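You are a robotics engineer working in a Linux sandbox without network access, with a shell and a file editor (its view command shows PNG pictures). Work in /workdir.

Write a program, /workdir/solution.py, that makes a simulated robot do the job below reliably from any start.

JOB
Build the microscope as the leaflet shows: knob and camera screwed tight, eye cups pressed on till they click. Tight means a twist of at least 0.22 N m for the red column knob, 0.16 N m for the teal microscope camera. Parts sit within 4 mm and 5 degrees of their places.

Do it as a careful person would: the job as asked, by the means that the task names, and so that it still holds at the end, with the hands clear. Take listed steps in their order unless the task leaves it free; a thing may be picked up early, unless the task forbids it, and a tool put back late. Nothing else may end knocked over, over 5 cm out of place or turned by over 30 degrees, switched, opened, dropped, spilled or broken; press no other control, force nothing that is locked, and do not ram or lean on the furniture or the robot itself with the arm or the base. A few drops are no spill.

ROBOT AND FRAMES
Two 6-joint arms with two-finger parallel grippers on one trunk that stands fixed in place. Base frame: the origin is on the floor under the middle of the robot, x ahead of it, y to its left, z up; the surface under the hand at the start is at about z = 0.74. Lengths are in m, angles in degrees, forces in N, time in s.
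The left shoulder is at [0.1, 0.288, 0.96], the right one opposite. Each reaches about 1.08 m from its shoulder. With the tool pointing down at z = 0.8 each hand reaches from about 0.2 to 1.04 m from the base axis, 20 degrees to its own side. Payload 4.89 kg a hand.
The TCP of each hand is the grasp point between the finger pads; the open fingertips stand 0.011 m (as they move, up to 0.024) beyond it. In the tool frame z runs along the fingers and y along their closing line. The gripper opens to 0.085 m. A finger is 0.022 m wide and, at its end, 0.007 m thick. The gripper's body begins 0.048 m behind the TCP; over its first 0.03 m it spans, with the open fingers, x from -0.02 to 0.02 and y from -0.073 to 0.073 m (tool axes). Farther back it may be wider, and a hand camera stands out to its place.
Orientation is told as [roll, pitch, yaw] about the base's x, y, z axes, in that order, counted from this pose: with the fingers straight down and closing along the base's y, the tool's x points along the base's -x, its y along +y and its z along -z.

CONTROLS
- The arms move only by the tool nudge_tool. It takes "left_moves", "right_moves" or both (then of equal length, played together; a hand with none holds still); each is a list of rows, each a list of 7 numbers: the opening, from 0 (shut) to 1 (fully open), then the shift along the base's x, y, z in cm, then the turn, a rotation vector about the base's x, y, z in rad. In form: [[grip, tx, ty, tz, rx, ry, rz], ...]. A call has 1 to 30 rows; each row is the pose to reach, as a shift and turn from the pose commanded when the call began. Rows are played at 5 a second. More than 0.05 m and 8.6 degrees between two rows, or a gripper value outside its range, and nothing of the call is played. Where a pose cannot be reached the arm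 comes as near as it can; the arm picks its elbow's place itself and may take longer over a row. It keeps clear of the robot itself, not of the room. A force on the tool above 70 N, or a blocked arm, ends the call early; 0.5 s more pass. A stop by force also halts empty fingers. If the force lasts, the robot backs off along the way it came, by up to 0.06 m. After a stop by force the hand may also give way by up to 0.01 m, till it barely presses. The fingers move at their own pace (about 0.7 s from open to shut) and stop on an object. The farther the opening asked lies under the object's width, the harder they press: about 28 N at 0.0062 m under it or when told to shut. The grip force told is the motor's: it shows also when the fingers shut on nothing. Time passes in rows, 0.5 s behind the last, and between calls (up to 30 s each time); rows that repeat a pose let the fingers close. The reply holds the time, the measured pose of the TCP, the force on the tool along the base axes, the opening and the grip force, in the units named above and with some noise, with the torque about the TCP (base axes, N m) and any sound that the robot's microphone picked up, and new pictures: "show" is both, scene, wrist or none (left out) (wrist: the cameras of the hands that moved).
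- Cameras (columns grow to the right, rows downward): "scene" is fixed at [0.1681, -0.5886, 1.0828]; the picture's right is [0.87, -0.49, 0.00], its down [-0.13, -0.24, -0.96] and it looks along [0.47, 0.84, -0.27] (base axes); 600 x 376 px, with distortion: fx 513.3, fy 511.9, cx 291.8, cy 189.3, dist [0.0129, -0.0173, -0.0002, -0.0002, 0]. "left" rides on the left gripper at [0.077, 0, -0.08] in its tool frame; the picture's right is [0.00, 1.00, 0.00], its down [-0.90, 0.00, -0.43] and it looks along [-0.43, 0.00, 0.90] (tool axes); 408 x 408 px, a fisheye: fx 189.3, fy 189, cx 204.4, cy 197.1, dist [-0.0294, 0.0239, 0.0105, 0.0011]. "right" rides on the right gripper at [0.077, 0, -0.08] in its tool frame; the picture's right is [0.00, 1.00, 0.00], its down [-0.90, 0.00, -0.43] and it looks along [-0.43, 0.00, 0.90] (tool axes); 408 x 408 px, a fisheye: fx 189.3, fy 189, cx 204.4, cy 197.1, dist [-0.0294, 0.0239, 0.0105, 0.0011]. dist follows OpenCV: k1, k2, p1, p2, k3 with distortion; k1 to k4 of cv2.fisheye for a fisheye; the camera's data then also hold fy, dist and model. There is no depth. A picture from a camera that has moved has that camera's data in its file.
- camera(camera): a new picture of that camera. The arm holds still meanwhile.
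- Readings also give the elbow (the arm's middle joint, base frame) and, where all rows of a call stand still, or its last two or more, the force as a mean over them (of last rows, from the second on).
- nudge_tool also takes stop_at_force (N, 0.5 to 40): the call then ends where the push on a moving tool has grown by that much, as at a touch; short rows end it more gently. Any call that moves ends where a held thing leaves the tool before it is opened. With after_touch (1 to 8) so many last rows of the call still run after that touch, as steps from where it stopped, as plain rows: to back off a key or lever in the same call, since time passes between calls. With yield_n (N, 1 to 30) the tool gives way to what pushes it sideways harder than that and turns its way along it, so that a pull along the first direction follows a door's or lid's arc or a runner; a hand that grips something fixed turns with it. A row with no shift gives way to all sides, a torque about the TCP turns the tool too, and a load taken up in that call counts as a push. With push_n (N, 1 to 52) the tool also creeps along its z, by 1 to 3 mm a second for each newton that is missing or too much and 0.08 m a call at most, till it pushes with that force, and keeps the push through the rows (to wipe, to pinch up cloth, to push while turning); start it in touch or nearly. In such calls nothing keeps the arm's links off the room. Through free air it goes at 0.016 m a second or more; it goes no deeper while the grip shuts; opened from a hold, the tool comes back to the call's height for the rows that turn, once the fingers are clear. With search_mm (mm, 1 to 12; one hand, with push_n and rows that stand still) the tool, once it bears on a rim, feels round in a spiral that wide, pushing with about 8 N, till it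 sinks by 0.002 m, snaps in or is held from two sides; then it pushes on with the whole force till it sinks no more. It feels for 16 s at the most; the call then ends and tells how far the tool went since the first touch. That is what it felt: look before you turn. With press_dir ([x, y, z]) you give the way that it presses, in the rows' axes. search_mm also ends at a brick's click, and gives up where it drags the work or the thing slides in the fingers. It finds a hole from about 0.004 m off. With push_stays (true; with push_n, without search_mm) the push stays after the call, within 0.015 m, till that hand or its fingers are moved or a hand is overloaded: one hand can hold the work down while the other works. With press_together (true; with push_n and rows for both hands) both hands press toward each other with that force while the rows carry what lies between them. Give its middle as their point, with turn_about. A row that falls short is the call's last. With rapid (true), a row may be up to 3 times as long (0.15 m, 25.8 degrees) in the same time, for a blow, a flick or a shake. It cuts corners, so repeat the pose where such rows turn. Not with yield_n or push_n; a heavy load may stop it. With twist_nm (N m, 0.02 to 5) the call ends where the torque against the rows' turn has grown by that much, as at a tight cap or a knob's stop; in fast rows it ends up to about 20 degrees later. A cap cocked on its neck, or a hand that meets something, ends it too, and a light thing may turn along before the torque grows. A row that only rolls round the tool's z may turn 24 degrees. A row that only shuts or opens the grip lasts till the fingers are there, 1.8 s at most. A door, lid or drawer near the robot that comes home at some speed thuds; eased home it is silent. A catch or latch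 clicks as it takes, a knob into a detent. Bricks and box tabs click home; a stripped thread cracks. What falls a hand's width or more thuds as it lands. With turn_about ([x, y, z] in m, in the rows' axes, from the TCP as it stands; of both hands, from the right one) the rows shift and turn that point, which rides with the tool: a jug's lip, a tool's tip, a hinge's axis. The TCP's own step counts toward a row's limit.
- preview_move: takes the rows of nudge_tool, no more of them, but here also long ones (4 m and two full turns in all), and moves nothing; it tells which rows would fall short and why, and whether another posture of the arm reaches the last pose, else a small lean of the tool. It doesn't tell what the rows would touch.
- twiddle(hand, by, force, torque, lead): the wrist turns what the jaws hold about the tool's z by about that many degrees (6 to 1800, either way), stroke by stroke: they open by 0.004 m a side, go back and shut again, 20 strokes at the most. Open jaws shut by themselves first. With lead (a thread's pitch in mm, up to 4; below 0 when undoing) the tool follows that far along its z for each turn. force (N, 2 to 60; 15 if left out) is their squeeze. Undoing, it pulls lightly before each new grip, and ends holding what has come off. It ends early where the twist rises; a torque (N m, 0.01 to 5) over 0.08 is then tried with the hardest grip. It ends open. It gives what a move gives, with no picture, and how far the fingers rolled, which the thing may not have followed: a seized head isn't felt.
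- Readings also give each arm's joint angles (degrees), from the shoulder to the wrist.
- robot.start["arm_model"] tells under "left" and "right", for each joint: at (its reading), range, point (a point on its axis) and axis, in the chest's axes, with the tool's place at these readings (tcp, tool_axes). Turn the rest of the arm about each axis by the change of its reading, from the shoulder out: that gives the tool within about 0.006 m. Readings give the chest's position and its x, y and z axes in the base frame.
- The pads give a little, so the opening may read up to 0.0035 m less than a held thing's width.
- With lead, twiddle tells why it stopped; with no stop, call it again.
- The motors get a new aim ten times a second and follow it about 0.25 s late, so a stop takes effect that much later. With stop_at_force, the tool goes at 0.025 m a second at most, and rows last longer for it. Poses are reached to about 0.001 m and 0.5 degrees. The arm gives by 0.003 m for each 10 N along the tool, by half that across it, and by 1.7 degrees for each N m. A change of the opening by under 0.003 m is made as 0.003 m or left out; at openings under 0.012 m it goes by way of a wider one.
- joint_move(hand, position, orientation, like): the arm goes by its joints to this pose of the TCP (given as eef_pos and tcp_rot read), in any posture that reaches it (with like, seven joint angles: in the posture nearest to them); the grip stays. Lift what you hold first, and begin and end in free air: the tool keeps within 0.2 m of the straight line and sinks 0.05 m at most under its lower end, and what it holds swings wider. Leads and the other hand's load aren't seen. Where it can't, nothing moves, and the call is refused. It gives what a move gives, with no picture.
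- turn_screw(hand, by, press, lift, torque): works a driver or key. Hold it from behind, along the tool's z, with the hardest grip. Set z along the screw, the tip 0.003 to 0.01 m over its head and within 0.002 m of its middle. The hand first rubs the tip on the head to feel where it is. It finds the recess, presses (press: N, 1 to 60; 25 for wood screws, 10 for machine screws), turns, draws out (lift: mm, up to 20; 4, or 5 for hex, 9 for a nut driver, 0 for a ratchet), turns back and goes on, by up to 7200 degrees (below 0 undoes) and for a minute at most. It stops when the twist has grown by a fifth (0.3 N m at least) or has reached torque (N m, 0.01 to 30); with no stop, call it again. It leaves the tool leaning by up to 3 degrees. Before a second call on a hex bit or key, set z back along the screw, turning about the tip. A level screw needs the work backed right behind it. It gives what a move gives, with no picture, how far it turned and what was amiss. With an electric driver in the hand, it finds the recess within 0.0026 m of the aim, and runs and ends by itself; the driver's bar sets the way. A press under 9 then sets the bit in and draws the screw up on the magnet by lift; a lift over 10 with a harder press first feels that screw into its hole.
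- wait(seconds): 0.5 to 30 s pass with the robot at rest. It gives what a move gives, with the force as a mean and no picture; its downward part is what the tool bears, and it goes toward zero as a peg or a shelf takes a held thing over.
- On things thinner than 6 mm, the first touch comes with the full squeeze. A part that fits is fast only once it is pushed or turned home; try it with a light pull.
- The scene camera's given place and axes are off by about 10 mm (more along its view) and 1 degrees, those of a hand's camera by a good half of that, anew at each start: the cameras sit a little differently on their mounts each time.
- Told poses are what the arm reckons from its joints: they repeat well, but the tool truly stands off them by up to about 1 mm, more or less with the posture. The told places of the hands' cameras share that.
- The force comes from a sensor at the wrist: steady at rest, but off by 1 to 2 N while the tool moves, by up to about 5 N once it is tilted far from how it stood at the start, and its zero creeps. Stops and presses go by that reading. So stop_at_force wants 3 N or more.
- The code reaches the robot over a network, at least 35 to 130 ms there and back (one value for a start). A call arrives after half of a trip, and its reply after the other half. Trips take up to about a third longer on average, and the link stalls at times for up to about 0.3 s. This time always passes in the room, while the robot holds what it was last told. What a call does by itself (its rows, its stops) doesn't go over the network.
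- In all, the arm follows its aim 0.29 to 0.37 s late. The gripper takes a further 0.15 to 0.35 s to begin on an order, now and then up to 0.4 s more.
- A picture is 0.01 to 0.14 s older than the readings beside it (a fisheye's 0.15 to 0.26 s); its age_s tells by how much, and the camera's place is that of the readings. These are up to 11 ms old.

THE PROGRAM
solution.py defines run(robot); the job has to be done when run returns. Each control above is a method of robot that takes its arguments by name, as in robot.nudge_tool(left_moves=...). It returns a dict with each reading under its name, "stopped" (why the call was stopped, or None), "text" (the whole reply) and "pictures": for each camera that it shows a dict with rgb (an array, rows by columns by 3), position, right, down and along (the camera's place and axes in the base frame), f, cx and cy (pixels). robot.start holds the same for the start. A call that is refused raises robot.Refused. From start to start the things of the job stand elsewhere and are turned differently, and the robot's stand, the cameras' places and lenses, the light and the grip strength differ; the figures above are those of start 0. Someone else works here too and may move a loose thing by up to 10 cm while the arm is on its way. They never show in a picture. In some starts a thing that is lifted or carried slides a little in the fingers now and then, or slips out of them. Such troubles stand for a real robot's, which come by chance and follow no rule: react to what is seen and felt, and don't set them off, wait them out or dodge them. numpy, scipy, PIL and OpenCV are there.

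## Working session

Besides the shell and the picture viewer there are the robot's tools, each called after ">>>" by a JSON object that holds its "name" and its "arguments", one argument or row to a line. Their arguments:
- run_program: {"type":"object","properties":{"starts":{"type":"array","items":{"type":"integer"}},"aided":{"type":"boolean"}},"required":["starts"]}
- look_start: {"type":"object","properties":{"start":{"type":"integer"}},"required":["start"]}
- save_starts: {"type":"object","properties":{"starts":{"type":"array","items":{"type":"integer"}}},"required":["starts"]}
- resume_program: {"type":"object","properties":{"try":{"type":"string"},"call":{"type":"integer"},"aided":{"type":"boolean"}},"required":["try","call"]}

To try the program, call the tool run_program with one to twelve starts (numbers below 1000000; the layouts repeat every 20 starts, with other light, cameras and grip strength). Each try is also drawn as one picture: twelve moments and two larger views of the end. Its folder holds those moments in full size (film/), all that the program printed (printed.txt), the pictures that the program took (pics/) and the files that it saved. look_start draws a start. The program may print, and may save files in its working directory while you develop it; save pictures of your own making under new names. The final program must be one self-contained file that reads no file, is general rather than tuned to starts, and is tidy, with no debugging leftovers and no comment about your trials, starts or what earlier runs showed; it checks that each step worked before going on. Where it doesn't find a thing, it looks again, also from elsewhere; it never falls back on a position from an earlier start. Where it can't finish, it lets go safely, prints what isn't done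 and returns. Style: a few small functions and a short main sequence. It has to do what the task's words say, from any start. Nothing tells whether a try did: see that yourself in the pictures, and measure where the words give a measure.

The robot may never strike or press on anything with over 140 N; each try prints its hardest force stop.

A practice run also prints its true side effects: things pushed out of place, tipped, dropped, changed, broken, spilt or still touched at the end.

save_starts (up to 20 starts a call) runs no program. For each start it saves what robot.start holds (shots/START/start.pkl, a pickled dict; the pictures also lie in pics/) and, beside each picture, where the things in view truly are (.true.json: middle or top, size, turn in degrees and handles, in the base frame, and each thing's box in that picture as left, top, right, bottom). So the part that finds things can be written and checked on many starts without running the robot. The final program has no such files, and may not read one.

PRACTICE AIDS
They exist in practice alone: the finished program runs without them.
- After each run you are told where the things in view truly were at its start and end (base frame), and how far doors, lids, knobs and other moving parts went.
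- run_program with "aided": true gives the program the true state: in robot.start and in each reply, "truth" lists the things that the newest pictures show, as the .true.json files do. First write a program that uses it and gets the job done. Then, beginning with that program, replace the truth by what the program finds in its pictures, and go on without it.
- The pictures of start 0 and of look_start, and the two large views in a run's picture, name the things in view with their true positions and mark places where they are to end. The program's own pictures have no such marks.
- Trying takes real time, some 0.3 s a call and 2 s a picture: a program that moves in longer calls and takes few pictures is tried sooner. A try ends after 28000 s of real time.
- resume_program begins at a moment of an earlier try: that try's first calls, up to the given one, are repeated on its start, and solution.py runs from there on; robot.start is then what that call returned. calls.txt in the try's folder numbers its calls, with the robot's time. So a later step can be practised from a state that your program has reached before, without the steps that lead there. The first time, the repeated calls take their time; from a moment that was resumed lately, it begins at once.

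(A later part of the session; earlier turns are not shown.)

```bash
cd /workdir && cat src/m3_arm.py src/m4_world.py
```

```text
# ---------------------------------------------------------------- the arms

def tip_length(opening):
    """How far the fingertips stand beyond the TCP."""
    return np.sqrt(57.5 ** 2 - (opening / 2 - 5.5) ** 2) - 33


def balls(start, end, radius, count):
    return np.c_[np.linspace(start, end, count), np.full(count, radius)]


def hand_balls(opening):
    """Balls (x, y, z, radius) that fill the gripper and its camera, in the tool frame."""
    y, tip = opening / 2, tip_length(opening)
    half = [balls((-8, y + 3.5, tip - 3.5), (8, y + 3.5, tip - 3.5), 3.5, 4),
            balls((20, 0, -95), (20, 8, -95), 15, 1), balls((0, 22, -90), (0, 22, -115), 20, 2)]
    for x in (-1, 1):
        half += [balls((5 * x, y + 7, tip - 12), (5 * x, y + 7, tip - 40), 7, 5),
                 balls((9 * x, y + 24, tip - 45), (9 * x, 58, -75), 11, 4),
                 balls((9 * x, y + 9, tip - 46), (9 * x, 14, -70), 9, 4),
                 balls((9 * x, 8, -59), (9 * x, 44, -84), 11, 3)]
    half += [balls((-44, 8, -94), (-44, 8, -108), 13, 2)]
    middle = [balls((45, 0, -102), (85, 0, -98), 20, 4), balls((0, 0, -120), (0, 0, -150), 39, 2)]
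    return np.vstack(half + [np.vstack(half) * [1, -1, 1, 1]] + middle)


class Arm:
    """One arm with its camera. Its posture is (azimuth, reach, height, pitch, swing, roll)."""

    def __init__(self, robot, name):
        self.robot, self.name, self.reply = robot, name, robot.start
        self.side = 1 if name == "left" else -1
        self.shoulder = np.array([60.0, 420 * self.side, 960])
        self.mount, self.opening = np.zeros(6), 85.0
        self.load = self.hold = self.grasp = self.source = None

    def read(self, key):
        return np.array(self.reply[f"{self.name}_{key}"])

    @property
    def pose(self):
        pose = shift(*1000 * self.read("eef_pos"))
        pose[:3, :3] = Rotation.from_euler("xyz", self.read("tcp_rot"), degrees=True).as_matrix()
        return pose @ DOWN

    @property
    def width(self):
        return 1000 * self.read("gripper_width")

    def posture(self, pose):
        x, y, z = pose[:3, 3] - 242 * pose[:3, 2] - self.shoulder
        ahead = np.sqrt(max(x * x + y * y - 134 ** 2, 1))
        azimuth = np.degrees(np.arctan2(y, x) + self.side * np.arctan2(134, ahead))
        m = turn("z", -azimuth) @ pose @ DOWN
        pitch, swing, roll = np.arctan2(m[0, 2], m[2, 2]), -np.arcsin(m[1, 2]), np.arctan2(m[1, 0], m[1, 1])
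        return np.r_[azimuth, ahead - 100 * np.cos(pitch), z + 100 * np.sin(pitch), np.degrees([pitch, swing, roll])]

    def links(self, posture):
        """The poses of the shoulder, the wrist's first joint, its middle and the tool."""
        azimuth, reach, height, pitch, swing, roll = posture
        shoulder = shift(*self.shoulder) @ turn("z", azimuth)
        wrist = shoulder @ shift(reach, 0, height) @ turn("y", pitch)
        middle = wrist @ shift(100, -134 * self.side) @ turn("x", swing)
        return shoulder, wrist, middle, middle @ turn("z", roll) @ DOWN @ shift(z=242)

    def pose_of(self, posture):
        return self.links(posture)[-1]

    @staticmethod
    def reaches(posture):
        _, reach, height, pitch, swing, roll = posture
        return (np.hypot(reach, height) < 808 and reach > 110 and -95 < pitch < 50
                and abs(swing) < 65 and abs(roll) < 168)

    def arm_balls(self, posture):
        shoulder, wrist, middle, _ = self.links(posture)
        span = np.hypot(*posture[1:3])
        rise = np.arctan2(posture[2], posture[1]) + np.arccos(min(1, (425 ** 2 + span ** 2 - 392 ** 2) / (850 * span)))
        elbow, inward = 425 * np.array([np.cos(rise), 0, np.sin(rise)]), np.array([0, -self.side, 0])
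        return np.vstack([balls(*apply(shoulder, np.array([138 * inward, elbow + 138 * inward])), 62, 8),
                          balls(apply(shoulder, elbow), wrist[:3, 3], 48, 10),
                          balls(*apply(wrist, np.outer([-10, 134], inward)), 48, 4),
                          balls(*apply(middle, np.array([[-100, 0, 0], [-50, 0, 0]])), 46, 2),
                          balls(*apply(middle, np.array([[0, 0, 20], [0, 0, -70]])), 46, 4)])

    def body(self, pose, opening):
        """Balls that fill the arm and its hand at a pose."""
        hand = hand_balls(opening)
        return np.vstack([self.arm_balls(self.posture(pose)), np.c_[apply(pose, hand[:, :3]), hand[:, 3]]])

    def send(self, steps, **options):
        """Play shifts and turns from the present pose; tell why the arm stopped, if it did."""
        rows = [[self.opening / 85, *(step[:3] / 10), *np.radians(step[3:])] for step in steps]
        self.reply = self.robot.nudge_tool(**{f"{self.name}_moves": np.array(rows).tolist()}, **options)
        if self.reply["stopped"] and not options: log("STOPPED", heard(self), self.width)  #D
        if "heard" in self.reply["text"]: log("HEARD", heard(self))  #D
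        if self.load and self.width < 2:
            part, self.load = self.load, None
            part.pose, part.missing = shift(*(self.pose @ self.hold)[:2, 3], TABLE), True
            raise Trouble(f"the {part.name} slipped out of the hand")
        return self.reply["stopped"]

    def play(self, poses, **options):
        """Go through poses that lie a row apart, till something stops the arm."""
        for first in range(0, len(poses), 30):
            if self.send([difference(self.pose, pose) for pose in poses[first:first + 30]], **options):
                break
        return self.reply["stopped"]

    def sweep(self, postures):
        """Poses a row apart along a line through postures."""
        poses = [self.pose_of(postures[0])]
        for start, end in zip(postures, postures[1:]):
            fine = [self.pose_of(posture) for posture in np.linspace(start, end, 7)]
            steps = np.array([difference(a, b) for a, b in zip(fine, fine[1:])])
            count = int(6 * max(norm(steps[:, :3], axis=1).max() / 42, norm(steps[:, 3:], axis=1).max() / 7.5)) + 1
            poses += [self.pose_of(posture) for posture in np.linspace(start, end, count + 1)[1:]]
        return poses[1:]


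# ---------------------------------------------------------------- the room, and ways through it

def box(low, high):
    low, high = np.array(low, float), np.array(high, float)
    return [Prism(rect(*(high - low)[:2], 0, *(high + low)[:2] / 2), low[2], high[2], "")]


class World:
    """The arms, the room and the things that have been found."""

    def __init__(self, robot):
        self.robot, self.arms = robot, [Arm(robot, "left"), Arm(robot, "right")]
        self.views = [View(arm, robot.start["pictures"][arm.name]) for arm in self.arms]
        self.things, self.built, self.confirmed = [], [], set()
        self.place_room(30)

    def place_room(self, doubt):
        """The bench stands in a corner; the side wall in front of it carries a cabinet."""
        self.bench = find_bench(self.views)
        walls = (box((-1500, -doubt, -900), (900, 300, 1500)) + box((700 - doubt, -1800, -900), (900, 0, 1500))
                 + box((-900, -175 - doubt, 290), (-335, 0, 630)))
        self.room = [Thing("bench", self.bench, box((0, -1500, -60), (700, 0, 0))), Thing("walls", self.bench, walls),
                     Thing("stand", SAME, box((-60, -530, 700), (165, 530, 800)))]

    def other(self, arm):
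        return self.arms[arm is self.arms[0]]

    def named(self, name):
        return [thing for thing in self.things if thing.name == name]

    def gap(self, balls, ignore=()):
        """The least distance between some balls and the things round them, up to 30."""
        least = 30.0
        for thing in self.room + self.things:
            near = balls[norm(balls[:, :3] - thing.pose[:3, 3], axis=1) < thing.radius + balls[:, 3] + least]
            if len(near) and thing not in ignore:
                least = min(least, (distance(thing.shape, apply(inv(thing.pose), near[:, :3])) - near[:, 3]).min())
        return least

    def clearance(self, arm, poses):
        """How close the arm and its load come to anything at these poses."""
        bodies = [arm.body(pose, max(arm.width, arm.opening)) for pose in poses]
        if arm.load:
            bodies += [at_height(apply(pose @ arm.hold, arm.load.points[::2]), 1) for pose in poses]
        return self.gap(np.vstack(bodies), [arm.load])

    def crowding(self, arm, poses):
        """The least distance from the other arm at these poses."""
        theirs = self.other(arm).body(self.other(arm).pose, 85)
        mine = np.vstack([arm.body(pose, 85) for pose in poses])
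        theirs, mine = theirs[theirs[:, 3] > 10], mine[mine[:, 3] > 10]
        return (norm(mine[:, None, :3] - theirs[:, :3], axis=2) - mine[:, None, 3] - theirs[:, 3]).min()

    def route(self, arm, goal):
        """Poses that lead clear of everything to the goal, or None."""
        ends = arm.posture(arm.pose), arm.posture(goal)
        margin = self.clearance(arm, [arm.pose, goal]) - 1
        best = min(4, margin), None
        lifts = [[raised(arm, end, z, reach) for end in ends]
                 for reach in (800, 550, 380) for z in (900, 970, 1040, 1110, 1180)] + [[]]
        for vias in lifts if arm.reaches(ends[1]) else ():
            poses = arm.sweep([ends[0], *vias, ends[1]])
            gap = self.clearance(arm, poses)
            if gap > best[0] and self.crowding(arm, poses[::-2]) > 40:
                best = gap + 1, poses
                if gap > min(15, margin):
                    break
        return best[1]

    def go(self, arm, goal):
        poses = self.route(arm, goal)
        if not poses:
            self.park(self.other(arm))
            poses = self.route(arm, goal)
        if not poses:
            raise Trouble(f"the {arm.name} arm has no free way")
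        stopped = arm.play(poses + [goal] * 2)
        if stopped or norm(difference(arm.pose, goal)) > 8:
            raise Trouble(f"the {arm.name} arm did not get there ({stopped})")

    def park(self, arm):
        """Fold an arm up, as far to its own side as the room allows."""
        for azimuth in range(30, -70, -10):
            goal = arm.pose_of([azimuth * arm.side, 270, 440, 0, 0, 0])
            if self.clearance(arm, [goal]) > 29 and (poses := self.route(arm, goal)):
                return norm(difference(arm.pose, goal)) < 10 or arm.play(poses)

    def look(self, arm):
        return View(arm, self.robot.camera(camera=arm.name)["pictures"][arm.name])

    def inspect(self, view):
        """Mark the loose things that a picture does not show where they were."""
        for thing in set(self.things[2:]) - {*self.built, *self.confirmed, view.arm.load}:
            if norm(thing.pose[:3, 3] - view.pose[:3, 3]) < 420 and in_sight(view, thing, self.things) > 0.5:
                trial = Thing(thing.name, thing.pose)
                share = locate(trial, [view], set(self.things) - {thing}, (2, 2, 0, 0, 0, 3), (3, 1.5))
                thing.missing |= share < 0.33
                if share < 0.33: log("MISSING", thing.name, share); snap(self, view, "missing")  #D


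def raised(arm, posture, z, reach):
    """The posture with the tool at least that high and the arm stretched no farther than that."""
    height = min(posture[2] + max(0, z - arm.pose_of(posture)[2, 3]), 620)
    return np.r_[posture[0], min(posture[1], reach, np.sqrt(795 ** 2 - height ** 2)), height, posture[3:]]


# ---------------------------------------------------------------- looking round

LEANS = [(0, -22, 0), (65, 8, -12), (140, 0, 15), (35, 20, 0), (-50, -8, 18), (-120, 10, -15)]
CLOSE_LEANS = [(0, -10, 0), (90, 0, 10), (160, 0, 0), (-90, 0, -10)]
SEARCH_ORDER = ["base", "heat pad", "focus arm", "ring light", "zoom body", "head", "board holder", "knob", "camera",
                "jaw", "jaw", "long spacer", "eyepiece", "eyepiece", "short spacer", "adapter", "eye cup", "eye cup"]


def glance(world, arm, spot, lean):
    """A picture from about that spot, with the hand leant by (roll, pitch, swing); None if there is no way."""
    azimuth = arm.posture(shift(*spot) @ DOWN)[0]
    attitude = turn("z", azimuth) @ turn("y", lean[1]) @ turn("x", lean[2]) @ turn("z", lean[0]) @ DOWN
    middle = apply(world.bench, np.array([100, -520, 0]))
    pulls = [(middle - spot) * [1, 1, 0], (arm.shoulder - spot) * [1, 1, 0]]
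    shifts = [a * pulls[0] + b * pulls[1] for a in np.linspace(0, 1, 11) for b in np.linspace(0, 0.4, 11)]
    for goal in (shift(*(spot + pull)) @ attitude for pull in sorted(shifts, key=norm)):
        if arm.reaches(arm.posture(goal)) and world.clearance(arm, [goal]) > 20:
            world.go(arm, goal)
            return world.look(arm)
    return None


def find_again(world, thing):
    """Look for a thing round its last place, and then farther round."""
    place, views = thing.pose[:3, 3] * [1, 1, 0], []
    arm = min(world.arms, key=lambda arm: norm(arm.shoulder - place) - 150 * (arm is world.builder))
    for reach in (0, 120, 250):
        spots = place + reach * np.array([[0, 1, 0], [-1, 0, 0], [0, -1, 0], [1, 0, 0]]) + [0, 0, TABLE + 230]
        views += filter(None, (glance(world, arm, spot, lean) for spot, lean in zip(spots, CLOSE_LEANS)))
        half = 130 + thing.radius + reach
        chart = Chart(views, world.bench @ shift(*apply(inv(world.bench), place)[:2] - half), 2 * half, 2 * half)
        trial = Thing(thing.name, SAME)
        match = chart.find(trial, [other for other in world.things if other is not thing and not other.missing])
        log("again", thing.name, match, difference(thing.pose, trial.pose)); [snap(world, v, "again") for v in views[-4:]]  #D
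        if match > 0.25:
            thing.pose, thing.missing = trial.pose, False
            return world.confirmed.add(thing)
    raise Defeat(f"the {thing.name} is not to be found")


def survey(world):
    """Look the bench over with both hands, calibrate their cameras and find all the things."""
    spots = apply(world.bench, np.c_[[130, 340] * 6, np.linspace(-150, -850, 12), [260] * 12])
    unknown = Thing("unknown", world.bench, box((0, -1500, 0), (700, 0, 205)) + box((470, -1500, 0), (700, 0, 320)))
    world.room.append(unknown)
    for arm, share in zip(world.arms[::-1], (spots[6:], spots[5::-1])):
        world.park(world.other(arm))
        world.views += filter(None, (glance(world, arm, spot, lean) for spot, lean in zip(share, LEANS)))
        calibrate(arm, [view for view in world.views if view.arm is arm])
    world.place_room(0)
    chart = Chart(world.views, world.bench @ shift(0, -1040), 640, 1040)
    for name in ("leaflet", "power supply"):
        thing = Thing(name, SAME)
        _, thing.pose = next(chart.guesses(thing, front_probes(thing), []))
        world.things.append(thing)
    for name in SEARCH_ORDER:
        thing = Thing(name, SAME)
        match = chart.find(thing, world.things)
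        log("found", name, match, thing.pose)  #D
        world.things.append(thing)
    world.built = world.named("base")
    world.builder = min(world.arms, key=lambda arm: norm(arm.shoulder - world.built[0].pose[:3, 3]))
    centre = apply(world.built[0].pose, np.array([0, -20, 250]))
    world.views += filter(None, (glance(world, world.builder, centre, lean) for lean in CLOSE_LEANS))
    share = adjust(world.builder, world.views, world.things[2:], world.things[2:])
    log("adjust", share, world.builder.mount)  #D
    adjust(world.other(world.builder), world.views, [], world.things[2:])
```

```bash
cd /workdir && cat src/m5_plan.py src/m6_task.py
```

```text
# ---------------------------------------------------------------- choosing grasps

TILTS = (0, 10, -10, 20, -20, 30, -30, 40, -40, 50, -50)
BACK, LIFT, ROUGH = 85, 40, 10

# Where the pads go (x, y and their lowest z), the turns of the closing line from the part's y, the width, a handicap,
# the hand's tilts, and how much wider it opens. A rough grip only serves to fetch a part from afar.
Grip = namedtuple("Grip", "x y low yaws width cost tilts ajar", defaults=(0, TILTS, 12))
GRIPS = {
    "heat pad": [Grip(x, 0, 1.5, [0], 50, abs(x) / 20) for x in (0, -20, 20)]
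    + [Grip(x, 0, 1.5, [-25, 25], 50, ROUGH, (40, -40, 55, -55), 35) for x in (-42, 42)],
    "board holder": [Grip(0, 0, 2, [0], 50), Grip(0, 0, 4, [90], 39.3, 4, ajar=6)],
    "jaw": [Grip(0, 0, 14, [90], 16), Grip(0, 0, 14.5, [0], 40, 0.5)],
    "long spacer": [Grip(0, 0, 20, [0], 36)],
    "short spacer": [Grip(0, 0, 5, [0], 36)],
    "ring light": [Grip(0, y, 1.5, [90, 270], 28.2, abs(y - 18) / 10) for y in (10, 18, 26)]
    + [Grip(0, 63, 8, [90, 270], 40, 3), Grip(0, 63, 11.5, [0, 180], 40, 4)],
    "focus arm": [Grip(0, 56, 26, [90, 270], 44), Grip(0, 26, 22, [90, 270], 72.6, 1),
                  Grip(0, 45, 24, [0, 180], 73.8, 4)],
    "knob": [Grip(0, 0, 3, [0], 33.6)],
    "zoom body": [Grip(0, 0, 50, [0], 56), Grip(0, 0, 44, [90], 69.5, 1)],
    "head": [Grip(0, 22, 7, [90, 270], 56), Grip(0, 23.3, 32, range(0, 360, 30), 30, 3)],
    "eyepiece": [Grip(0, 0, 23, [0], 30)],
    "eye cup": [Grip(0, 12.5, 8, [0], 6, 0, [0], 14.5)]
    + pair(lambda s: Grip(-3.2 * s, 13.8, 7, [0], 6, 0, s * np.array([30, 40, 50]), 14.5)),
    "adapter": [Grip(0, 0, 23, [0], 30.3)],
    "camera": [Grip(0, 0, 23, [0], 37.8)],
}
Grasp = namedtuple("Grasp", "cost tool tilt width ajar")
Hold = namedtuple("Hold", "cost arm grasp pose")
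Plan = namedtuple("Plan", "cost arm grasp part source target ferry")
NO_PLAN = Plan(np.inf, *[None] * 6)


def cheapest(*options):
    return min(options, key=lambda option: option[0])


def grasps(name):
    """The tool's poses in a part's frame."""
    for grip in GRIPS[name]:
        for tilt, yaw in itertools.product(grip.tilts, grip.yaws):
            height = grip.low + 11 * abs(np.sin(np.radians(tilt))) + 6 * np.cos(np.radians(tilt))
            lean = turn("z", yaw) @ turn("y", tilt) @ DOWN @ shift(z=6 - tip_length(grip.width))
            yield Grasp(grip.cost + abs(tilt) / 10, shift(grip.x, grip.y, height) @ lean, tilt, grip.width,
                        min(85, grip.width + grip.ajar))


def strain(arm, pose, grasp, lift):
    """How awkward it is to hold a part at a pose, lift it and draw back from it; infinite if out of reach."""
    tools = pose @ grasp.tool, pose @ shift(z=lift) @ grasp.tool, pose @ grasp.tool @ shift(z=-BACK)
    postures = np.array([arm.posture(tool) for tool in tools])
    if not all(map(arm.reaches, postures)):
        return np.inf
    return max(0, np.hypot(*postures[:, 1:3].T).max() - 780) / 15 + (np.abs(postures[:, 5]).max() / 150) ** 2


def tightness(world, arm, part, pose, grasp, lift):
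    """How tight it is for the hand to come, grip and lift there; infinite if it would touch something."""
    ajar = np.vstack([arm.body(pose @ grasp.tool @ shift(z=-z), grasp.ajar) for z in (0, 15, 35, 60, BACK)])
    balls = np.vstack([ajar] + [arm.body(pose @ shift(z=z) @ grasp.tool, grasp.width) for z in np.linspace(0, lift, 4)])
    if (distance(part.shape, apply(inv(pose), ajar[:, :3])) - ajar[:, 3]).min() < 1.5 or world.gap(balls, [part]) < 0.8:
        return np.inf
    balls[balls[:, 3] < 8, :3] += 8 * pose[:3, 2]
    gap = world.gap(balls, [part])
    return max(0, 10 - gap) ** 2 / 20 if gap > 2.5 else np.inf


def stance(world, arm, part, pose, grasp, lift):
    """The cost and the pose of the turn of a symmetric part that suits the arm best."""
    turned = [pose @ turn("z", yaw) for yaw in range(0, 360, 360 // FOLDS.get(part.name, 1))]
    best = np.inf, None
    for cost, option in sorted(((strain(arm, option, grasp, lift), option) for option in turned), key=lambda o: o[0]):
        if cost < best[0] - 0.1:
            best = cheapest(best, (cost + tightness(world, arm, part, option, grasp, lift), option))
    return best


def holds(world, part, pose, lift):
    """The ways for either arm to hold a part at a pose, best first."""
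    found = []
    for arm, grasp in itertools.product(world.arms, grasps(part.name)):
        cost, turned = stance(world, arm, part, pose, grasp, lift)
        found.append(Hold(cost + grasp.cost + 2 * (arm is not world.builder), arm, grasp, turned))
    return sorted((hold for hold in found if hold.cost < np.inf), key=lambda hold: hold.cost)


def best_at(world, part, options, pose, limit=np.inf):
    """The best of some holds that serves at a pose on the bench too: the cost of both, the hold and that pose."""
    best = limit, None, None
    for hold in options:
        if hold.cost < best[0]:
            cost, turned = stance(world, hold.arm, part, pose, hold.grasp, LIFT)
            best = cheapest(best, (hold.cost + cost, hold, turned))
    return best


def free_spots(world, part):
    """Poses on the bench with room round them for the part, the roomiest first."""
    spots = []
    for x, y in itertools.product(range(70, 400, 30), range(-780, -100, 30)):
        for yaw in range(0, 360 // FOLDS.get(part.name, 1), 45):
            pose = world.bench @ shift(x, y) @ turn("z", yaw)
            points = apply(pose, part.points[::3])
            gap = world.gap(at_height(points, 0), [part, world.room[0]])
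            if gap > 18 and apply(inv(world.bench), points)[:, 0].min() > 25:
                spots.append((norm(pose[:3, 3] - part.pose[:3, 3]) / 100 - gap, pose))
    return [pose for _, pose in sorted(spots, key=lambda spot: spot[0])]


def make_plan(world, part, seat, lift, upright):
    """The best way to bring a part to its seat, or else to ferry it to a spot from where that can be done."""
    fittings = [hold for hold in holds(world, part, seat, lift)
                if hold.grasp.cost < ROUGH and not (upright and hold.grasp.tilt)]
    cost, fitting, source = best_at(world, part, fittings, part.pose)
    best = Plan(cost, fitting.arm, fitting.grasp, part, source, fitting.pose, False) if fitting else NO_PLAN
    pickings = holds(world, part, part.pose, LIFT) if fittings and cost > fittings[0].cost + 3 else []
    for count, spot in enumerate(free_spots(world, part) if pickings else ()):
        least = pickings[0].cost + fittings[0].cost + 2
        if best.cost < least + count / 25:
            break
        onward = best_at(world, part, fittings, spot, best.cost - pickings[0].cost - 2)[0] + 2
        cost, picking, target = best_at(world, part, pickings, spot, best.cost - onward) if onward < np.inf else [None] * 3
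        if picking:
            best = Plan(cost + onward, picking.arm, picking.grasp, part, picking.pose, target, True)
    return best


# ---------------------------------------------------------------- taking and carrying parts

def line(start, end, step):
    """Poses from one pose to another, no more than a step apart, with a rest at the end."""
    gap, origin = difference(start, end), start[:3, 3]
    count = int(max(norm(gap[:3]) / step, norm(gap[3:]) / 5)) + 1
    return [shift(*origin) @ motion(gap * min(1, k / count)) @ shift(*-origin) @ start for k in range(1, count + 2)]


def slide(arm, goal, step=20, **options):
    return arm.play(line(arm.pose, goal, step), **options)


def grip(arm, opening):
    arm.opening = opening
    arm.play([arm.pose] * 2)


def take(world, plan):
    """Check a part and its neighbours from close by, grip it and lift it."""
    arm, grasp, part = plan.arm, plan.grasp, plan.part
    part.pose, arm.opening, arm.grasp = plan.source, grasp.ajar, grasp
    world.go(arm, part.pose @ grasp.tool @ shift(z=-BACK))
    view = world.look(arm)
    share = locate(part, [view], world.things)
    log("before grasp", share, difference(plan.source, part.pose)); snap(world, view, "pre")  #D
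    part.missing = share < (0.2 if part in world.confirmed else 0.38)
    world.inspect(view)
    if any(thing.missing for thing in world.things):
        raise Trouble("something is not where it was")
    tool = part.pose @ grasp.tool
    slide(arm, tool @ shift(z=20 - BACK))
    blocked = slide(arm, tool, stop_at_force=6)
    if not blocked:
        grip(arm, SQUEEZE.get(part.name, 0))
    log("gripped", blocked, arm.width, arm.read("grip_force"), feel(arm), difference(arm.pose, tool))  #D
    if blocked or (abs(arm.width - grasp.width) > 3.5 and grasp.cost < ROUGH):
        grip(arm, grasp.ajar)
        slide(arm, tool @ shift(z=-BACK))
        part.missing = True
        raise Trouble(f"the hand did not get hold of the {part.name}")
    arm.load, arm.hold, arm.source = part, inv(arm.pose) @ part.pose, part.pose
    slide(arm, shift(z=LIFT) @ arm.pose)


def see_hold(arm, view):
    """Find how the load sits in the hand: as it was gripped, unless a slid pose matches clearly better."""
    part, results = arm.load, []
    for spreads, reaches, handicap in (((2, 1, 0, 0, 0, 0), (3, 2, 1.5), 0), ((5, 1, 5, 1, 8, 1), (6, 4, 3, 2, 1.5), 0.12)):
        part.pose = arm.pose @ arm.hold
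        results.append((locate(part, [view], [], spreads, reaches, arm.pose) - handicap, part.pose))
        log("hold", results[-1][0] + handicap, difference(SAME, inv(arm.pose) @ part.pose @ inv(arm.hold)), arm.width)  #D
    share, part.pose = max(results, key=lambda result: result[0])
    arm.hold = inv(arm.pose) @ part.pose
    return share


def height(arm, seat):
    return (inv(seat) @ arm.pose @ arm.hold)[2, 3]


def lower(arm, seat, z, step, force):
    """Move the load along its seat's axis to a height, or till it bears; tell the height that it got to."""
    slide(arm, shift(*(z - height(arm, seat)) * seat[:3, 2]) @ arm.pose, step, stop_at_force=force)
    log("lower", z, "at", difference(SAME, inv(seat) @ arm.pose @ arm.hold), feel(arm), heard(arm)[:30])  #D
    return height(arm, seat)


def release(arm, opening):
    part, arm.load = arm.load, None
    part.pose = arm.pose @ arm.hold
    grip(arm, opening)
    slide(arm, arm.pose @ shift(z=-BACK))


def set_down(world, arm, spot):
    """Put the load on the bench."""
    part = arm.load
    world.go(arm, spot @ shift(z=LIFT) @ inv(arm.hold))
    see_hold(arm, world.look(arm))
    slide(arm, spot @ shift(z=15) @ inv(arm.hold))
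    lower(arm, spot, -4, 2, 4)
    release(arm, arm.grasp.ajar)
    part.pose, view = spot, world.look(arm)
    part.missing = locate(part, [view], world.things) < 0.38
    log("set down", part.missing, difference(spot, part.pose)); snap(world, view, "down")  #D


# ---------------------------------------------------------------- fitting parts

# A part, the part that takes it, its seat in that one's frame, and how deep it goes in.
Step = namedtuple("Step", "part host seat depth")
STEPS = [Step("heat pad", "base", shift(0, -35, 18), 17), Step("board holder", "base", shift(0, -35, 26), 9),
         *pair(lambda s: Step("jaw", "board holder", shift(28 * s), 12)),
         Step("long spacer", "base", shift(0, 75, 48), 140), Step("ring light", "base", shift(0, 12, 88), 100),
         Step("focus arm", "base", shift(0, 15, 116), 72), Step("short spacer", "base", shift(0, 75, 166), 22),
         Step("knob", "base", shift(0, 75, 188), 12), Step("zoom body", "focus arm", shift(0, -50, -15), 33),
         Step("head", "zoom body", shift(0, -5.3, 74.3), 10),
         *pair(lambda s: Step("eyepiece", "head", tube_mouth(s) @ shift(z=-20), 20)),
         *[Step("eye cup", "eyepiece", shift(z=43), 6)] * 2,
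         Step("adapter", "head", shift(0, 23.3, 31.5), 20), Step("camera", "adapter", shift(z=37.3), 6)]
HOVER = 16
SQUEEZE = {}

# The twist that counts as tight, the twist to stop at, and the pushes to tighten with: a firm push keeps the adapter,
# which is loose in its tube, from turning with the camera.
Thread = namedtuple("Thread", "tight limit pushes")
THREADS = {"knob": Thread(0.27, 0.33, [3] * 5), "camera": Thread(0.19, 0.28, [32, 34, 36, 38, 38])}


def aim(world, arm, host, seat, depth):
    """Bring the load over its seat, by what the camera shows of both; tell the seat's pose."""
    world.go(arm, host.pose @ seat @ shift(z=depth + HOVER) @ inv(arm.hold))
    view, before = world.look(arm), host.pose
    see_hold(arm, view)
    share = locate(world.built[0], [view], world.things, (2, 2, 0, 0, 0, 1), (3, 2, 1.5), riders=world.built)
    log("stack", share, difference(SAME, inv(before) @ host.pose))  #D
    if host is not world.built[0]:
        share = locate(host, [view], world.things, (0.5, 0.5, 0, 0, 0, 0.5), (2, 1.5))
        log("host", share, difference(SAME, inv(before) @ host.pose))  #D
    snap(world, view, "hover")  #D
    for z in depth + HOVER - 2, depth + 2:
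        slide(arm, host.pose @ seat @ shift(z=z) @ inv(arm.hold), 6)
    return host.pose @ seat


def insert(arm, seat, depth):
    """Slide the load home, feeling round wherever it catches."""
    for _ in range(3):
        if depth > 24:
            lower(arm, seat, depth - 4, 1, 8)
        if lower(arm, seat, -3, 1 if depth < 24 else 3, 8) < 1.5:
            return True
        arm.play([arm.pose] * 3, push_n=8, search_mm=3, press_dir=(-seat[:3, 2]).tolist())
        depth = height(arm, seat)
        log("search", difference(SAME, inv(seat) @ arm.pose @ arm.hold), feel(arm), heard(arm))  #D
    return depth < 4


def roll(arm, degrees, step, **options):
    """Turn the hand about its own axis, clockwise as seen from behind it."""
    angles = np.linspace(0, degrees, int(abs(degrees) / step) + 2)[1:]
    return arm.send([np.r_[0, 0, 0, arm.pose[:3, 2] * angle] for angle in angles], **options)


def regrip(arm, seat):
    """Open the hand, turn it back by whole quarter turns and grip again at the same height on the load."""
    spot = arm.pose[:3, 3] + [0, 0, max(0, 0.5 - height(arm, seat))]
    grip(arm, 64)
    roll(arm, -90 * ((165 - arm.posture(arm.pose)[5]) // 90), 22)
    arm.opening = 0
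    arm.play([shift(*spot - arm.pose[:3, 3]) @ arm.pose] * 2)


def screw(arm, seat, thread):
    """Run the load down its thread stroke by stroke, and tighten it."""
    lower(arm, seat, -1, 1, 4)
    pushes = list(thread.pushes)
    for stroke in range(16):
        stopped = roll(arm, min(arm.posture(arm.pose)[5] + 160, 330), 12, push_n=3, twist_nm=0.15)
        log("stroke", difference(SAME, inv(seat) @ arm.pose @ arm.hold)[:3], arm.posture(arm.pose)[5], feel(arm), heard(arm)[:60])  #D
        regrip(arm, seat)
        while pushes and (stopped or stroke > 6 and pushes[0] > 3):
            zero = arm.read("torque")[2]
            stopped = roll(arm, 32, 2.5, push_n=pushes.pop(0), twist_nm=thread.limit)
            twist = abs(arm.read("torque")[2] - zero)
            log("tighten", twist, height(arm, seat), arm.posture(arm.pose)[5], feel(arm), heard(arm)[:60])  #D
            if (stopped or twist > thread.tight) and height(arm, seat) < 3:
                return True
            regrip(arm, seat)
            stopped = twist > 0.12
    return False


def square_up(world, arm, seat):
    """Turn the camera, with the adapter under it, till its socket lies as in the leaflet."""
    regrip(arm, seat)
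    view = world.look(arm)
    sockets = [Thing("socket", arm.pose @ arm.hold @ turn("z", yaw)) for yaw in (0, 90)]
    socket = max(sockets, key=lambda socket: locate(socket, [view], [], (2, 2, 0, 0, 0, 0), (3, 2)))
    roll(arm, difference(world.built[0].pose, socket.pose)[5] % 180, 8)


def press(arm, seat):
    """Press an eye cup on with a fingertip on either side of its rim, till it snaps."""
    start, axis, lean = arm.pose, seat[:3, 2], arm.pose[:3, 0] @ seat[:3, 2]
    touch = shift(*seat[:3, 3] + 15.8 * axis - start[:3, 3]) @ start @ shift(11 * np.sign(lean.round(1)), 0, -tip_length(26))
    arm.opening = 26
    slide(arm, touch @ shift(z=-30))
    slide(arm, shift(*6 * axis) @ touch)
    snapped = False
    for force in (20, 28, 35):
        slide(arm, shift(*-14 * axis) @ touch, 1.5, stop_at_force=force)
        log("press", force, (inv(seat) @ arm.pose)[:3, 3] - (inv(seat) @ touch)[:3, 3], feel(arm))  #D
        if snapped := "snap" in arm.reply["text"]:
            break
        slide(arm, shift(*3 * axis) @ touch)
    slide(arm, start)
    return snapped


def fit_load(world, arm, step, seat):
    """Put the load that hovers over its seat home, let go of it and look whether it stays."""
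    part, opening = arm.load, arm.grasp.ajar
    if part.name in THREADS:
        done = screw(arm, seat, THREADS[part.name])
        if not done:
            release(arm, 64)
            raise Defeat(f"the {part.name} did not get tight")
        if part.name == "camera":
            square_up(world, arm, seat)
    elif not (lower(arm, seat, -1, 1, 6) < 3.5 if part.name == "eye cup" else insert(arm, seat, step.depth)):
        lower(arm, seat, step.depth + HOVER, 4, 15)
        raise Trouble(f"the {part.name} did not go in")
    release(arm, opening)
    if part.name == "eye cup" and not press(arm, seat):
        log("NO SNAP")  #D
        print("An eye cup was pressed on, but not heard to click.")
    part.pose = shift(*seat[:3, 3] - part.pose[:3, 3]) @ part.pose
    view, before = world.look(arm), part.pose
    share = locate(part, [view], world.things, (1, 1, 3, 2, 2, 2), (4, 3, 2, 1.5))  #D
    log("released free", share, difference(SAME, inv(before) @ part.pose)); part.pose = before  #D
    share = locate(part, [view], world.things, (1, 1, 0.3, 0.5, 0.5, 1), (3, 2, 1.5))
    log("released", share, difference(SAME, inv(before) @ part.pose)); snap(world, view, "post")  #D
    world.built.append(part)
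    world.inspect(view)


def attempt(world, step):
    """Fit a step's part, or bring it within reach."""
    hosts = [thing for thing in world.built if thing.name == step.host]
    host = hosts[sum(thing.name == step.part for thing in world.built) % len(hosts)]
    if FOLDS.get(host.name) == 2 and abs(difference(host.pose, world.built[0].pose)[5]) > 90:
        host.pose = host.pose @ turn("z", 180)
    plan = cheapest(*(make_plan(world, part, host.pose @ step.seat, step.depth + HOVER, part.name in THREADS)
                      for part in world.named(step.part) if part not in world.built))
    if not plan.arm:
        raise Defeat(f"the {step.part} is out of reach")
    log("plan", plan.cost, plan.arm.name, difference(DOWN, plan.grasp.tool), plan.grasp.width, "FERRY" * plan.ferry)  #D
    take(world, plan)
    if plan.ferry:
        set_down(world, plan.arm, plan.target)
    else:
        fit_load(world, plan.arm, step, aim(world, plan.arm, host, inv(host.pose) @ plan.target, step.depth))


def tidy(world):
    """Put back what a hand still holds, and find what is missing."""
    for arm in world.arms:
        if arm.load:
            set_down(world, arm, arm.source)
    for thing in world.things:
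        if thing.missing:
            find_again(world, thing)


def build(world, step):
    """Do one step of the leaflet, in several attempts if need be."""
    count, world.confirmed = len(world.built), set()
    for _ in range(8):
        checkpoint(world, "==== " + step.part)  #D
        try:
            tidy(world)
            attempt(world, step)
        except Trouble as trouble:
            log("TROUBLE", trouble)  #D
            print(f"{step.part}: {trouble}")
        if len(world.built) > count:
            return
    raise Defeat(f"the {step.part} could not be fitted")
```

```bash
cd /workdir && cat src/dev.py src/d_main.py st.py t_sl.py ed.py smoke.py; ls runs | tail -20
```

```text
import pickle, time, traceback, base64, os
_LOG = open("log.txt", "w")
_SNAPS = []
class Counting:
    def __init__(self, robot, n=0):
        self._r, self.n, self.start, self.Refused, self.last = robot, n, robot.start, robot.Refused, robot.start
    def __getattr__(self, k):
        f = getattr(self._r, k)
        def call(**a):
            self.n += 1
            r = f(**a)
            if "time" in r: self.last = r
            if r.get("sound") or r.get("sounds"): log("SOUND", r.get("sound"), r.get("sounds"))
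            return r
        return call
_R = None
def fmt(a):
    if isinstance(a, np.ndarray):
        if a.shape == (4, 4): a = difference(SAME, a)
        return "[" + " ".join(f"{v:.2f}" for v in a.ravel()) + "]"
    return f"{a:.2f}" if isinstance(a, (float, np.floating)) else str(a)
def log(*a):
    print(f"{_R.n:4d} {_R.last.get('time', 0):6.1f}", *map(fmt, a), file=_LOG, flush=True)
def feel(arm):
    return np.r_[arm.read("ft_force"), arm.read("torque")]
def heard(arm):
    L = [l for l in arm.reply["text"].splitlines() if not l.startswith(("left_", "right_", "chest", "time", "left joints", "right joints"))]
    return " | ".join(l[:110] for l in L).replace("the force on the tool changed by as much as was asked; the commanded pose now ","F")
def state(world):
    T = world.things
    return dict(bench=world.bench, room=[(t.name, t.pose, [tuple(p) for p in t.shape]) for t in world.room],
                things=[(t.name, t.pose) for t in T], built=[T.index(t) for t in world.built],
                missing=[i for i, t in enumerate(T) if t.missing], grasps=[(a.grasp and tuple(a.grasp), a.source) for a in world.arms],
                builder=world.arms.index(world.builder),
                arms=[(a.mount, a.opening, T.index(a.load) if a.load else None, a.hold) for a in world.arms])
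def restore(robot, s):
    w = World.__new__(World)
    w.confirmed = set()
    w.robot, w.arms, w.views, w.bench = robot, [Arm(robot, "left"), Arm(robot, "right")], [], s["bench"]
    w.room = [Thing(n, p, [Prism(*q) for q in sh]) for n, p, sh in s["room"]]
    w.things = [Thing(n, p) for n, p in s["things"]]
    for i in s.get("missing", ()): w.things[i].missing = True
    for a, (g, source) in zip(w.arms, s.get("grasps", ())): a.grasp, a.source = g and Grasp(*g), source
    w.built, w.builder = [w.things[i] for i in s["built"]], w.arms[s["builder"]]
    for a, t in zip(w.arms, s["arms"]):
        a.mount, a.opening, load, a.hold = t[0], *t[-3:]
        a.load = None if load is None else w.things[load]
    return w
def snap(world, view, tag):
    _SNAPS.append(dict(tag=tag, n=_R.n, picture=view.lens, hand=view.arm.name, tool=view.tool, width=view.width,
                       state=state(world), truth=_R.last.get("truth")))
def checkpoint(world, tag):
    pickle.dump(state(world), open(f"state_{_R.n}.pkl", "wb"))
    log("CHECKPOINT", tag)
def dev_run(robot, body, resume=None):
    global _R
    _R = Counting(robot, resume[0] if resume else 0)
    world = restore(_R, pickle.loads(base64.b64decode(resume[1]))) if resume else None
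    try:
        body(_R, world)
    except Exception:
        log(traceback.format_exc())
        print(traceback.format_exc()[-500:])
    pickle.dump(_SNAPS, open("snaps.pkl", "wb"))
    print("calls", _R.n, "cpu", round(time.process_time()))
def body(robot, world):
    if world is None:
        world = World(robot)
        survey(world)
        pickle.dump([dict(v.lens, hand=v.arm.name, tool=v.tool, width=v.width) for v in world.views], open("views.pkl", "wb"))
    for step in STEPS[len(world.built) - 1:LAST]:
        build(world, step)
    checkpoint(world, "end")
    if LAST == 17:
        for arm in world.arms:
            world.park(arm)
def run(robot):
    dev_run(robot, body, RESUME)
_build = build
def build(world, step):
    if step.part == "eye cup" and world.built[-1].name == "eye cup":
        GRIPS["eye cup"][0] = GRIPS["eye cup"][0]._replace(cost=9)
    _build(world, step)
"""helpers: world from a snap or a state file"""
import pickle,numpy as np,sys
import sol as S
from sol import *
from scipy.spatial.transform import Rotation as Rot
np.set_printoptions(precision=2,suppress=True,linewidth=170)
class R: start={}
def setpose(a,T,width=85):
    h=a.name;a.reply=dict(a.reply);a.reply.update({h+'_eef_pos':T[:3,3]/1000,h+'_tcp_rot':Rot.from_matrix((T@DOWN)[:3,:3]).as_euler('xyz',degrees=True),h+'_gripper_width':width/1000})
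def restore(s):
    w=World.__new__(World);w.confirmed=set();w.robot,w.arms,w.views,w.bench=R,[Arm(R,'left'),Arm(R,'right')],[],s['bench']
    w.room=[Thing(n,p,[Prism(*q) for q in sh]) for n,p,sh in s['room']]
    w.things=[Thing(n,p) for n,p in s['things']];w.built,w.builder=[w.things[i] for i in s['built']],w.arms[s['builder']]
    for a,t in zip(w.arms,s['arms']):
        a.mount,a.opening,load,a.hold=t[0],*t[-3:];a.load=None if load is None else w.things[load]
        setpose(a,a.pose_of([30*a.side,270,440,0,0,0]))
    return w
def snaps(run):return pickle.load(open(f'/workdir/runs/{run}/snaps.pkl','rb'))
def at(s):
    w=restore(s['state']);a=w.arms[s['hand']=='right'];setpose(a,s['tool'],s['width']);return w,a,View(a,s['picture'])
def crop(v,P,size=110,out=420,things=(),others=()):
    """perspective view at point P, with edges of things"""
    T=v.pose;z=P-T[:3,3];d=norm(z);z=z/d;x=np.cross(T[:3,1],z);x/=norm(x);y=np.cross(z,x)
    u=(np.arange(out)-out/2+.5)*size/out;G=P+u[None,:,None]*x+u[:,None,None]*y
    im=sample(v.rgb,v.project(G),cv2.INTER_CUBIC);im=(255*(im/255.)**.7).astype(np.uint8)
    for t in things:
        pts,_=edges(t.shape,apply(inv(t.pose),T[:3,3]),1.5);W=apply(t.pose,pts);seen=np.ones(len(W),bool)
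        for o in {t,*others}:seen&=~hidden(o,T[:3,3],W,-.4)
        Q=W[seen]-T[:3,3];Q=np.c_[Q@x,Q@y]/(Q@z)[:,None]*d*out/size+out/2-.5
        for q in Q:cv2.circle(im,(int(round(q[0])),int(round(q[1]))),0,(255,255,0),1)
    return im
def sheet(ims,cols,path='/workdir/v/a.png'):
    ims=list(ims)+[0*ims[0]]*(-len(ims)%cols)
    cv2.imwrite(path,np.vstack([np.hstack(ims[i:i+cols]) for i in range(0,len(ims),cols)])[:,:,::-1])
import st,sys
from sol import *
ims=[]
for arg in sys.argv[1:]:
    run,n=arg.split(':');S=st.snaps(run);s=[s for s in S if s['n']==int(n)][-1]
    w,a,v=st.at(s);p=a.load
    g,src=s['state']['grasps'][w.arms.index(a)];nominal=a.pose@inv(g[1]);fitted=a.pose@a.hold
    c=apply(nominal,p.points.mean(0));size=2.4*norm(p.points-p.points.mean(0),axis=1).max()+10
    p.pose=nominal;ims.append(st.crop(v,c,size,400,[p]))
    p.pose=fitted;ims.append(st.crop(v,c,size,400,[p]))
st.sheet(ims,4)
def sub(f,old,new,count=1):
    p=f'/workdir/src/{f}.py';s=open(p).read();assert old in s,(f,old);open(p,'w').write(s.replace(old,new) if count==0 else s.replace(old,new,count))
def between(f,a,b,new):
    p=f'/workdir/src/{f}.py';s=open(p).read();i=s.index(a);j=s.index(b,i+1) if b else len(s);open(p,'w').write(s[:i]+new+s[j:])
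"""offline smoke test of solution.py with a kinematic robot and no vision"""
import sys,os,pickle,numpy as np,importlib.util
D=f'/tmp/smoke{sys.argv[1]}'
sys.path.insert(0,'/workdir');os.makedirs(D,exist_ok=True);os.chdir(D)
import fake
spec=importlib.util.spec_from_file_location('S','/workdir/solution.py');S=importlib.util.module_from_spec(spec);spec.loader.exec_module(S)
n=int(sys.argv[1]);W=pickle.load(open('/workdir/worlds.pkl','rb'))[n];T=W['things'];ARMS=[];rng=np.random.default_rng(0);P=float(sys.argv[2]) if len(sys.argv)>2 else 0
init=S.Arm.__init__
def __init__(self,*a):init(self,*a);ARMS.append(self)
S.Arm.__init__=__init__
class F(fake.Fake):
    def wait(s,**k):return dict(s.st,text='')
    def nudge_tool(s,**k):
        r=super().nudge_tool(**k);stop=None
        for h,a in zip(('left','right'),ARMS):
            if k.get(h+'_moves'):
                o=k[h+'_moves'][-1][0]*.085;s.st[h+'_gripper_width']=o if o>.0059 or not a.grasp else a.grasp.width/1000
                if a.load and rng.random()<P/4:s.st[h+'_gripper_width']=0
        if k.get('twist_nm') and rng.random()<.3:stop='torque'
        return dict(s.st,text='snap',time=s.t,stopped=stop)
S.locate=lambda *a,**k:.8 if rng.random()>P else .1
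S.calibrate=lambda *a,**k:0
S.adjust=lambda *a,**k:.8
used=[]
S.find_bench=lambda v:W['bench']
def find(self,thing,others):
    for i,(k,Q) in enumerate(T):
        if k==thing.name and not any(o.name==k and (np.linalg.norm(o.pose[:3,3]-Q[:3,3])<5 or o.pose[2,3]>745 and i==[j for j,t in enumerate(T) if t[0]==k][0]) for o in others):thing.pose=Q;return .8
    thing.pose=W['bench']@S.shift(30,-520+70*len(used));used.append(-1);return .8
def guesses(self,thing,*a):yield .5,dict(T)[thing.name]
S.Chart.find=find;S.Chart.guesses=guesses
S.run(F(n))
007_start113
007_start119
008_start107
008_start112
008_start113
009_start100
009_start101
009_start103
009_start111
010_start100
010_start101
010_start111
011_start111
012_start101
012_start111
013_start111
014_start101
014_start102
014_start104
014_start112
```

```bash
cd /workdir && grep -n "==== adapter" -A60 runs/014_start104/log.txt | cut -c1-230
```

```text
237: 354  827.7 CHECKPOINT ==== adapter
238- 354  827.7 plan 0.00 left [0.00 0.00 46.68 0.00 0.00 0.00] 30.30 
239- 356  833.6 before grasp 0.74 [-0.08 -0.03 0.00 0.00 0.00 0.01]
240- 359  840.3 gripped None 29.20 [27.90] [0.00 0.60 0.70 -0.11 0.04 -0.01] [-0.18 0.28 -0.12 0.01 0.10 0.15]
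241- 362  845.9 hold 0.88 [-0.29 0.16 0.00 0.00 -0.00 0.00] 29.20
242- 362  845.9 hold 0.89 [0.27 0.15 -0.68 0.03 -0.26 0.00] 29.20
243- 362  845.9 stack 0.51 [-0.14 0.34 0.00 0.00 -0.00 0.37]
244- 362  845.9 host 0.66 [-0.18 0.33 0.00 0.00 -0.00 0.09]
245- 365  855.6 lower -3 at [0.25 0.34 1.35 0.20 -0.27 -0.14] [0.10 0.20 1.50 -0.07 0.05 0.00] stopped in row 25 (left hand):
246- 368  859.0 released free 0.71 [0.18 0.04 -0.00 -0.14 0.62 -0.00]
247- 368  859.0 released 0.69 [0.51 0.09 0.01 -0.02 0.11 -0.00]
248- 368  859.0 CHECKPOINT ==== camera
249- 368  859.0 plan 3.10 left [2.94 0.00 47.48 0.00 10.00 0.00] 37.80 FERRY
250- 370  865.7 before grasp 0.52 [0.73 -1.25 0.00 0.00 0.00 0.65]
251- 373  872.7 gripped None 38.10 [27.60] [1.10 0.40 1.40 -0.10 0.14 0.04] [-0.20 0.79 -0.12 0.31 0.07 -0.29]
252- 376  877.8 hold 0.54 [0.72 0.21 -0.00 0.00 0.00 -0.00] 38.10
253- 376  877.8 hold 0.65 [1.89 0.50 -0.43 -0.07 -1.76 -0.06] 38.10
254- 378  882.0 lower -4 at [-0.32 0.60 0.33 0.10 0.10 0.21] [0.40 0.10 1.60 0.00 0.00 0.01] stopped in row 10 (left hand):
255- 381  885.3 set down False [-0.35 -0.27 0.00 0.00 0.00 1.47]
256- 381  885.3 CHECKPOINT ==== camera
257- 381  885.3 plan 0.02 left [0.00 0.00 45.92 0.00 0.00 0.00] 37.80 
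258- 383  888.0 before grasp 0.63 [0.19 0.30 0.00 0.00 0.00 -4.35]
259- 386  895.0 gripped None 38.10 [27.30] [0.80 -0.20 0.90 0.02 0.08 0.00] [-0.06 0.23 -0.48 -0.29 0.12 0.12]
260- 389  900.8 hold 0.79 [-0.16 0.34 0.00 0.00 0.00 -0.00] 38.10
261- 389  900.8 hold 0.81 [0.68 0.21 -0.46 -0.02 -1.09 -0.06] 38.10
262- 389  900.8 stack 0.56 [-0.14 0.05 0.00 0.00 0.00 0.12]
263- 389  900.8 host 0.77 [0.15 0.01 0.00 0.00 0.00 0.12]
264- 392  906.8 lower -1 at [-0.38 0.18 3.84 0.22 0.10 0.26] [-0.70 1.10 1.00 -0.14 -0.06 -0.01] stopped in row 8 (left hand): 
265- 393  910.2 stroke [-1.35 -0.91 4.13] -160.29 [-1.00 -0.80 0.80 -0.10 0.23 -0.01] 
266- 397  922.3 stroke [-0.80 -0.90 4.03] -160.21 [1.90 1.50 3.10 0.02 -0.20 0.01] 
267- 401  934.6 stroke [-0.62 -1.15 3.93] -160.14 [0.50 0.40 0.20 -0.09 0.03 -0.02] 
268- 405  947.1 stroke [-0.42 -0.75 3.33] -160.05 [-0.90 2.90 1.30 0.06 0.09 0.00] 
269- 409  958.8 stroke [-0.97 -0.53 2.83] -160.04 [-2.30 2.30 1.60 0.15 0.11 0.01] 
270- 413  970.8 stroke [-1.15 -0.96 2.63] -160.21 [-0.20 0.10 3.10 -0.10 0.09 0.02] 
271- 417  983.2 stroke [-0.85 -1.21 2.43] -160.01 [0.80 1.70 2.90 -0.11 0.00 0.02] 
272- 421  995.8 stroke [-1.23 -0.46 2.43] -160.36 [-3.00 2.30 1.50 -0.02 0.31 -0.02] 
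273- 425 1005.9 tighten 0.03 -16.56 78.33 [-3.40 0.60 22.40 -0.06 0.16 0.02] 
274- 429 1013.6 tighten 0.05 -32.85 46.28 [-3.90 1.80 23.20 -0.06 0.00 0.02] 
275- 433 1022.4 tighten 0.03 -27.96 103.74 [-4.40 0.60 21.50 -0.17 0.32 0.02] 
276- 437 1030.2 tighten 0.01 -34.86 71.77 [-4.40 -1.60 33.50 -0.06 0.17 -0.02] 
277- 441 1038.8 tighten 0.07 -34.25 129.82 [-3.70 -2.00 32.20 -0.15 0.25 0.05] 
278- 445 1051.4 stroke [0.36 -0.29 -13.26] -159.94 [-1.80 2.70 3.70 0.04 0.31 0.03] 
279- 449 1064.3 stroke [-0.61 -0.37 0.94] -160.14 [-0.40 1.50 0.40 0.07 0.15 -0.02] 
280- 453 1076.2 stroke [-0.81 0.07 1.04] -160.42 [-0.70 -0.80 2.90 0.01 0.15 0.01] 
281- 457 1088.1 stroke [-1.07 -0.27 0.74] -160.41 [-0.80 -0.40 3.10 -0.08 0.18 -0.01] 
282- 461 1100.6 stroke [-0.86 -0.18 0.54] -160.05 [-0.80 1.50 2.70 0.13 0.23 -0.01] 
283- 465 1113.1 stroke [-1.14 -0.13 0.24] -159.90 [-1.00 1.60 3.40 0.19 0.05 0.00] 
284- 469 1125.7 stroke [-1.40 -0.29 0.95] -160.32 [-0.20 2.20 0.80 0.02 0.06 -0.02] 
285- 473 1137.7 stroke [-1.91 0.22 1.05] -160.59 [-0.90 1.00 3.70 0.10 0.17 0.03] 
286- 478 1147.5 Traceback (most recent call last):
287-  File "solution.py", line 1292, in dev_run
288-    body(_R, world)
289-    ~~~~^^^^^^^^^^^
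290-  File "solution.py", line 1306, in body
291-    build(world, step)
292-    ~~~~~^^^^^^^^^^^^^
293-  File "solution.py", line 1317, in build
294-    _build(world, step)
295-    ~~~~~~^^^^^^^^^^^^^
296-  File "solution.py", line 1224, in build
297-    attempt(world, step)
```

```bash
cd /workdir && for d in runs/*/; do if [ -f $d/log.txt ]; then g=$(grep -m1 " gripped " $d/log.txt | cut -c1-70); echo "$d $g"; fi; done; cat runs/014_start104/printed.txt; ls runs/014_start104 | grep -v state_ ; ls shots
```

```text
runs/009_start100/ 
runs/009_start101/ 
runs/009_start103/ 
runs/009_start111/ 
runs/010_start100/   40  119.2 gripped 49.90 [42.40] [0.60 0.70 0.50 -0.11 0.10 0.00] [-0
runs/010_start101/   40  118.5 gripped 49.90 [41.80] [0.20 0.50 3.60 -0.01 -0.11 0.05] [-
runs/010_start111/   40  114.9 gripped 49.90 [43.50] [-0.10 -0.10 0.00 0.01 -0.04 -0.01] 
runs/011_start111/  339  632.4 gripped 56.40 [43.40] [-0.20 -0.80 2.20 0.14 0.08 0.01] [0
runs/012_start101/   42  128.6 gripped 6.00 [41.50] [0.40 0.10 0.70 0.00 0.09 -0.01] [-0.
runs/012_start111/   42  125.4 gripped 5.50 [42.50] [-0.10 0.20 0.10 -0.09 0.01 0.00] [-0
runs/013_start111/ 
runs/014_start101/   40  136.3 gripped None 49.90 [42.00] [-0.20 0.60 0.70 -0.04 -0.01 0.
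runs/014_start102/   39  125.3 gripped None 50.00 [39.00] [0.10 -0.30 0.00 0.09 0.03 0.00
runs/014_start104/   40  132.2 gripped None 50.00 [27.50] [0.40 -0.80 0.40 0.10 0.03 -0.0
runs/014_start112/   40  134.7 gripped None 0.00 [23.30] [-1.00 1.50 4.90 0.06 0.06 0.01]
eye cup: the eye cup did not go in
eye cup: the eye cup did not go in
^^^
  File "solution.py", line 1224, in build
    attempt(world, step)
    ~~~~~~~^^^^^^^^^^^^^
  File "solution.py", line 1204, in attempt
    fit_load(world, plan.arm, step, aim(world, plan.arm, host, inv(host.pose) @ plan.target, step.depth))
    ~~~~~~~~^^^^^^^^^^^^^^^^^^^^^^^^^^^^^^^^^^^^^^^^^^^^^^^^^^^^^^^^^^^^^^^^^^^^^^^^^^^^^^^^^^^^^^^^^^^^^
  File "solution.py", line 1169, in fit_load
    raise Defeat(f"the {part.name} did not get tight")
<run_path>.Defeat: the camera did not get tight

calls 478 cpu 103
calls.txt
film
film.png
log.txt
pics
printed.txt
snaps.pkl
solution.py
views.pkl
0
1
10
11
118
12
13
138
14
15
158
16
17
178
18
19
198
2
218
3
38
4
5
58
6
7
78
8
9
98
```

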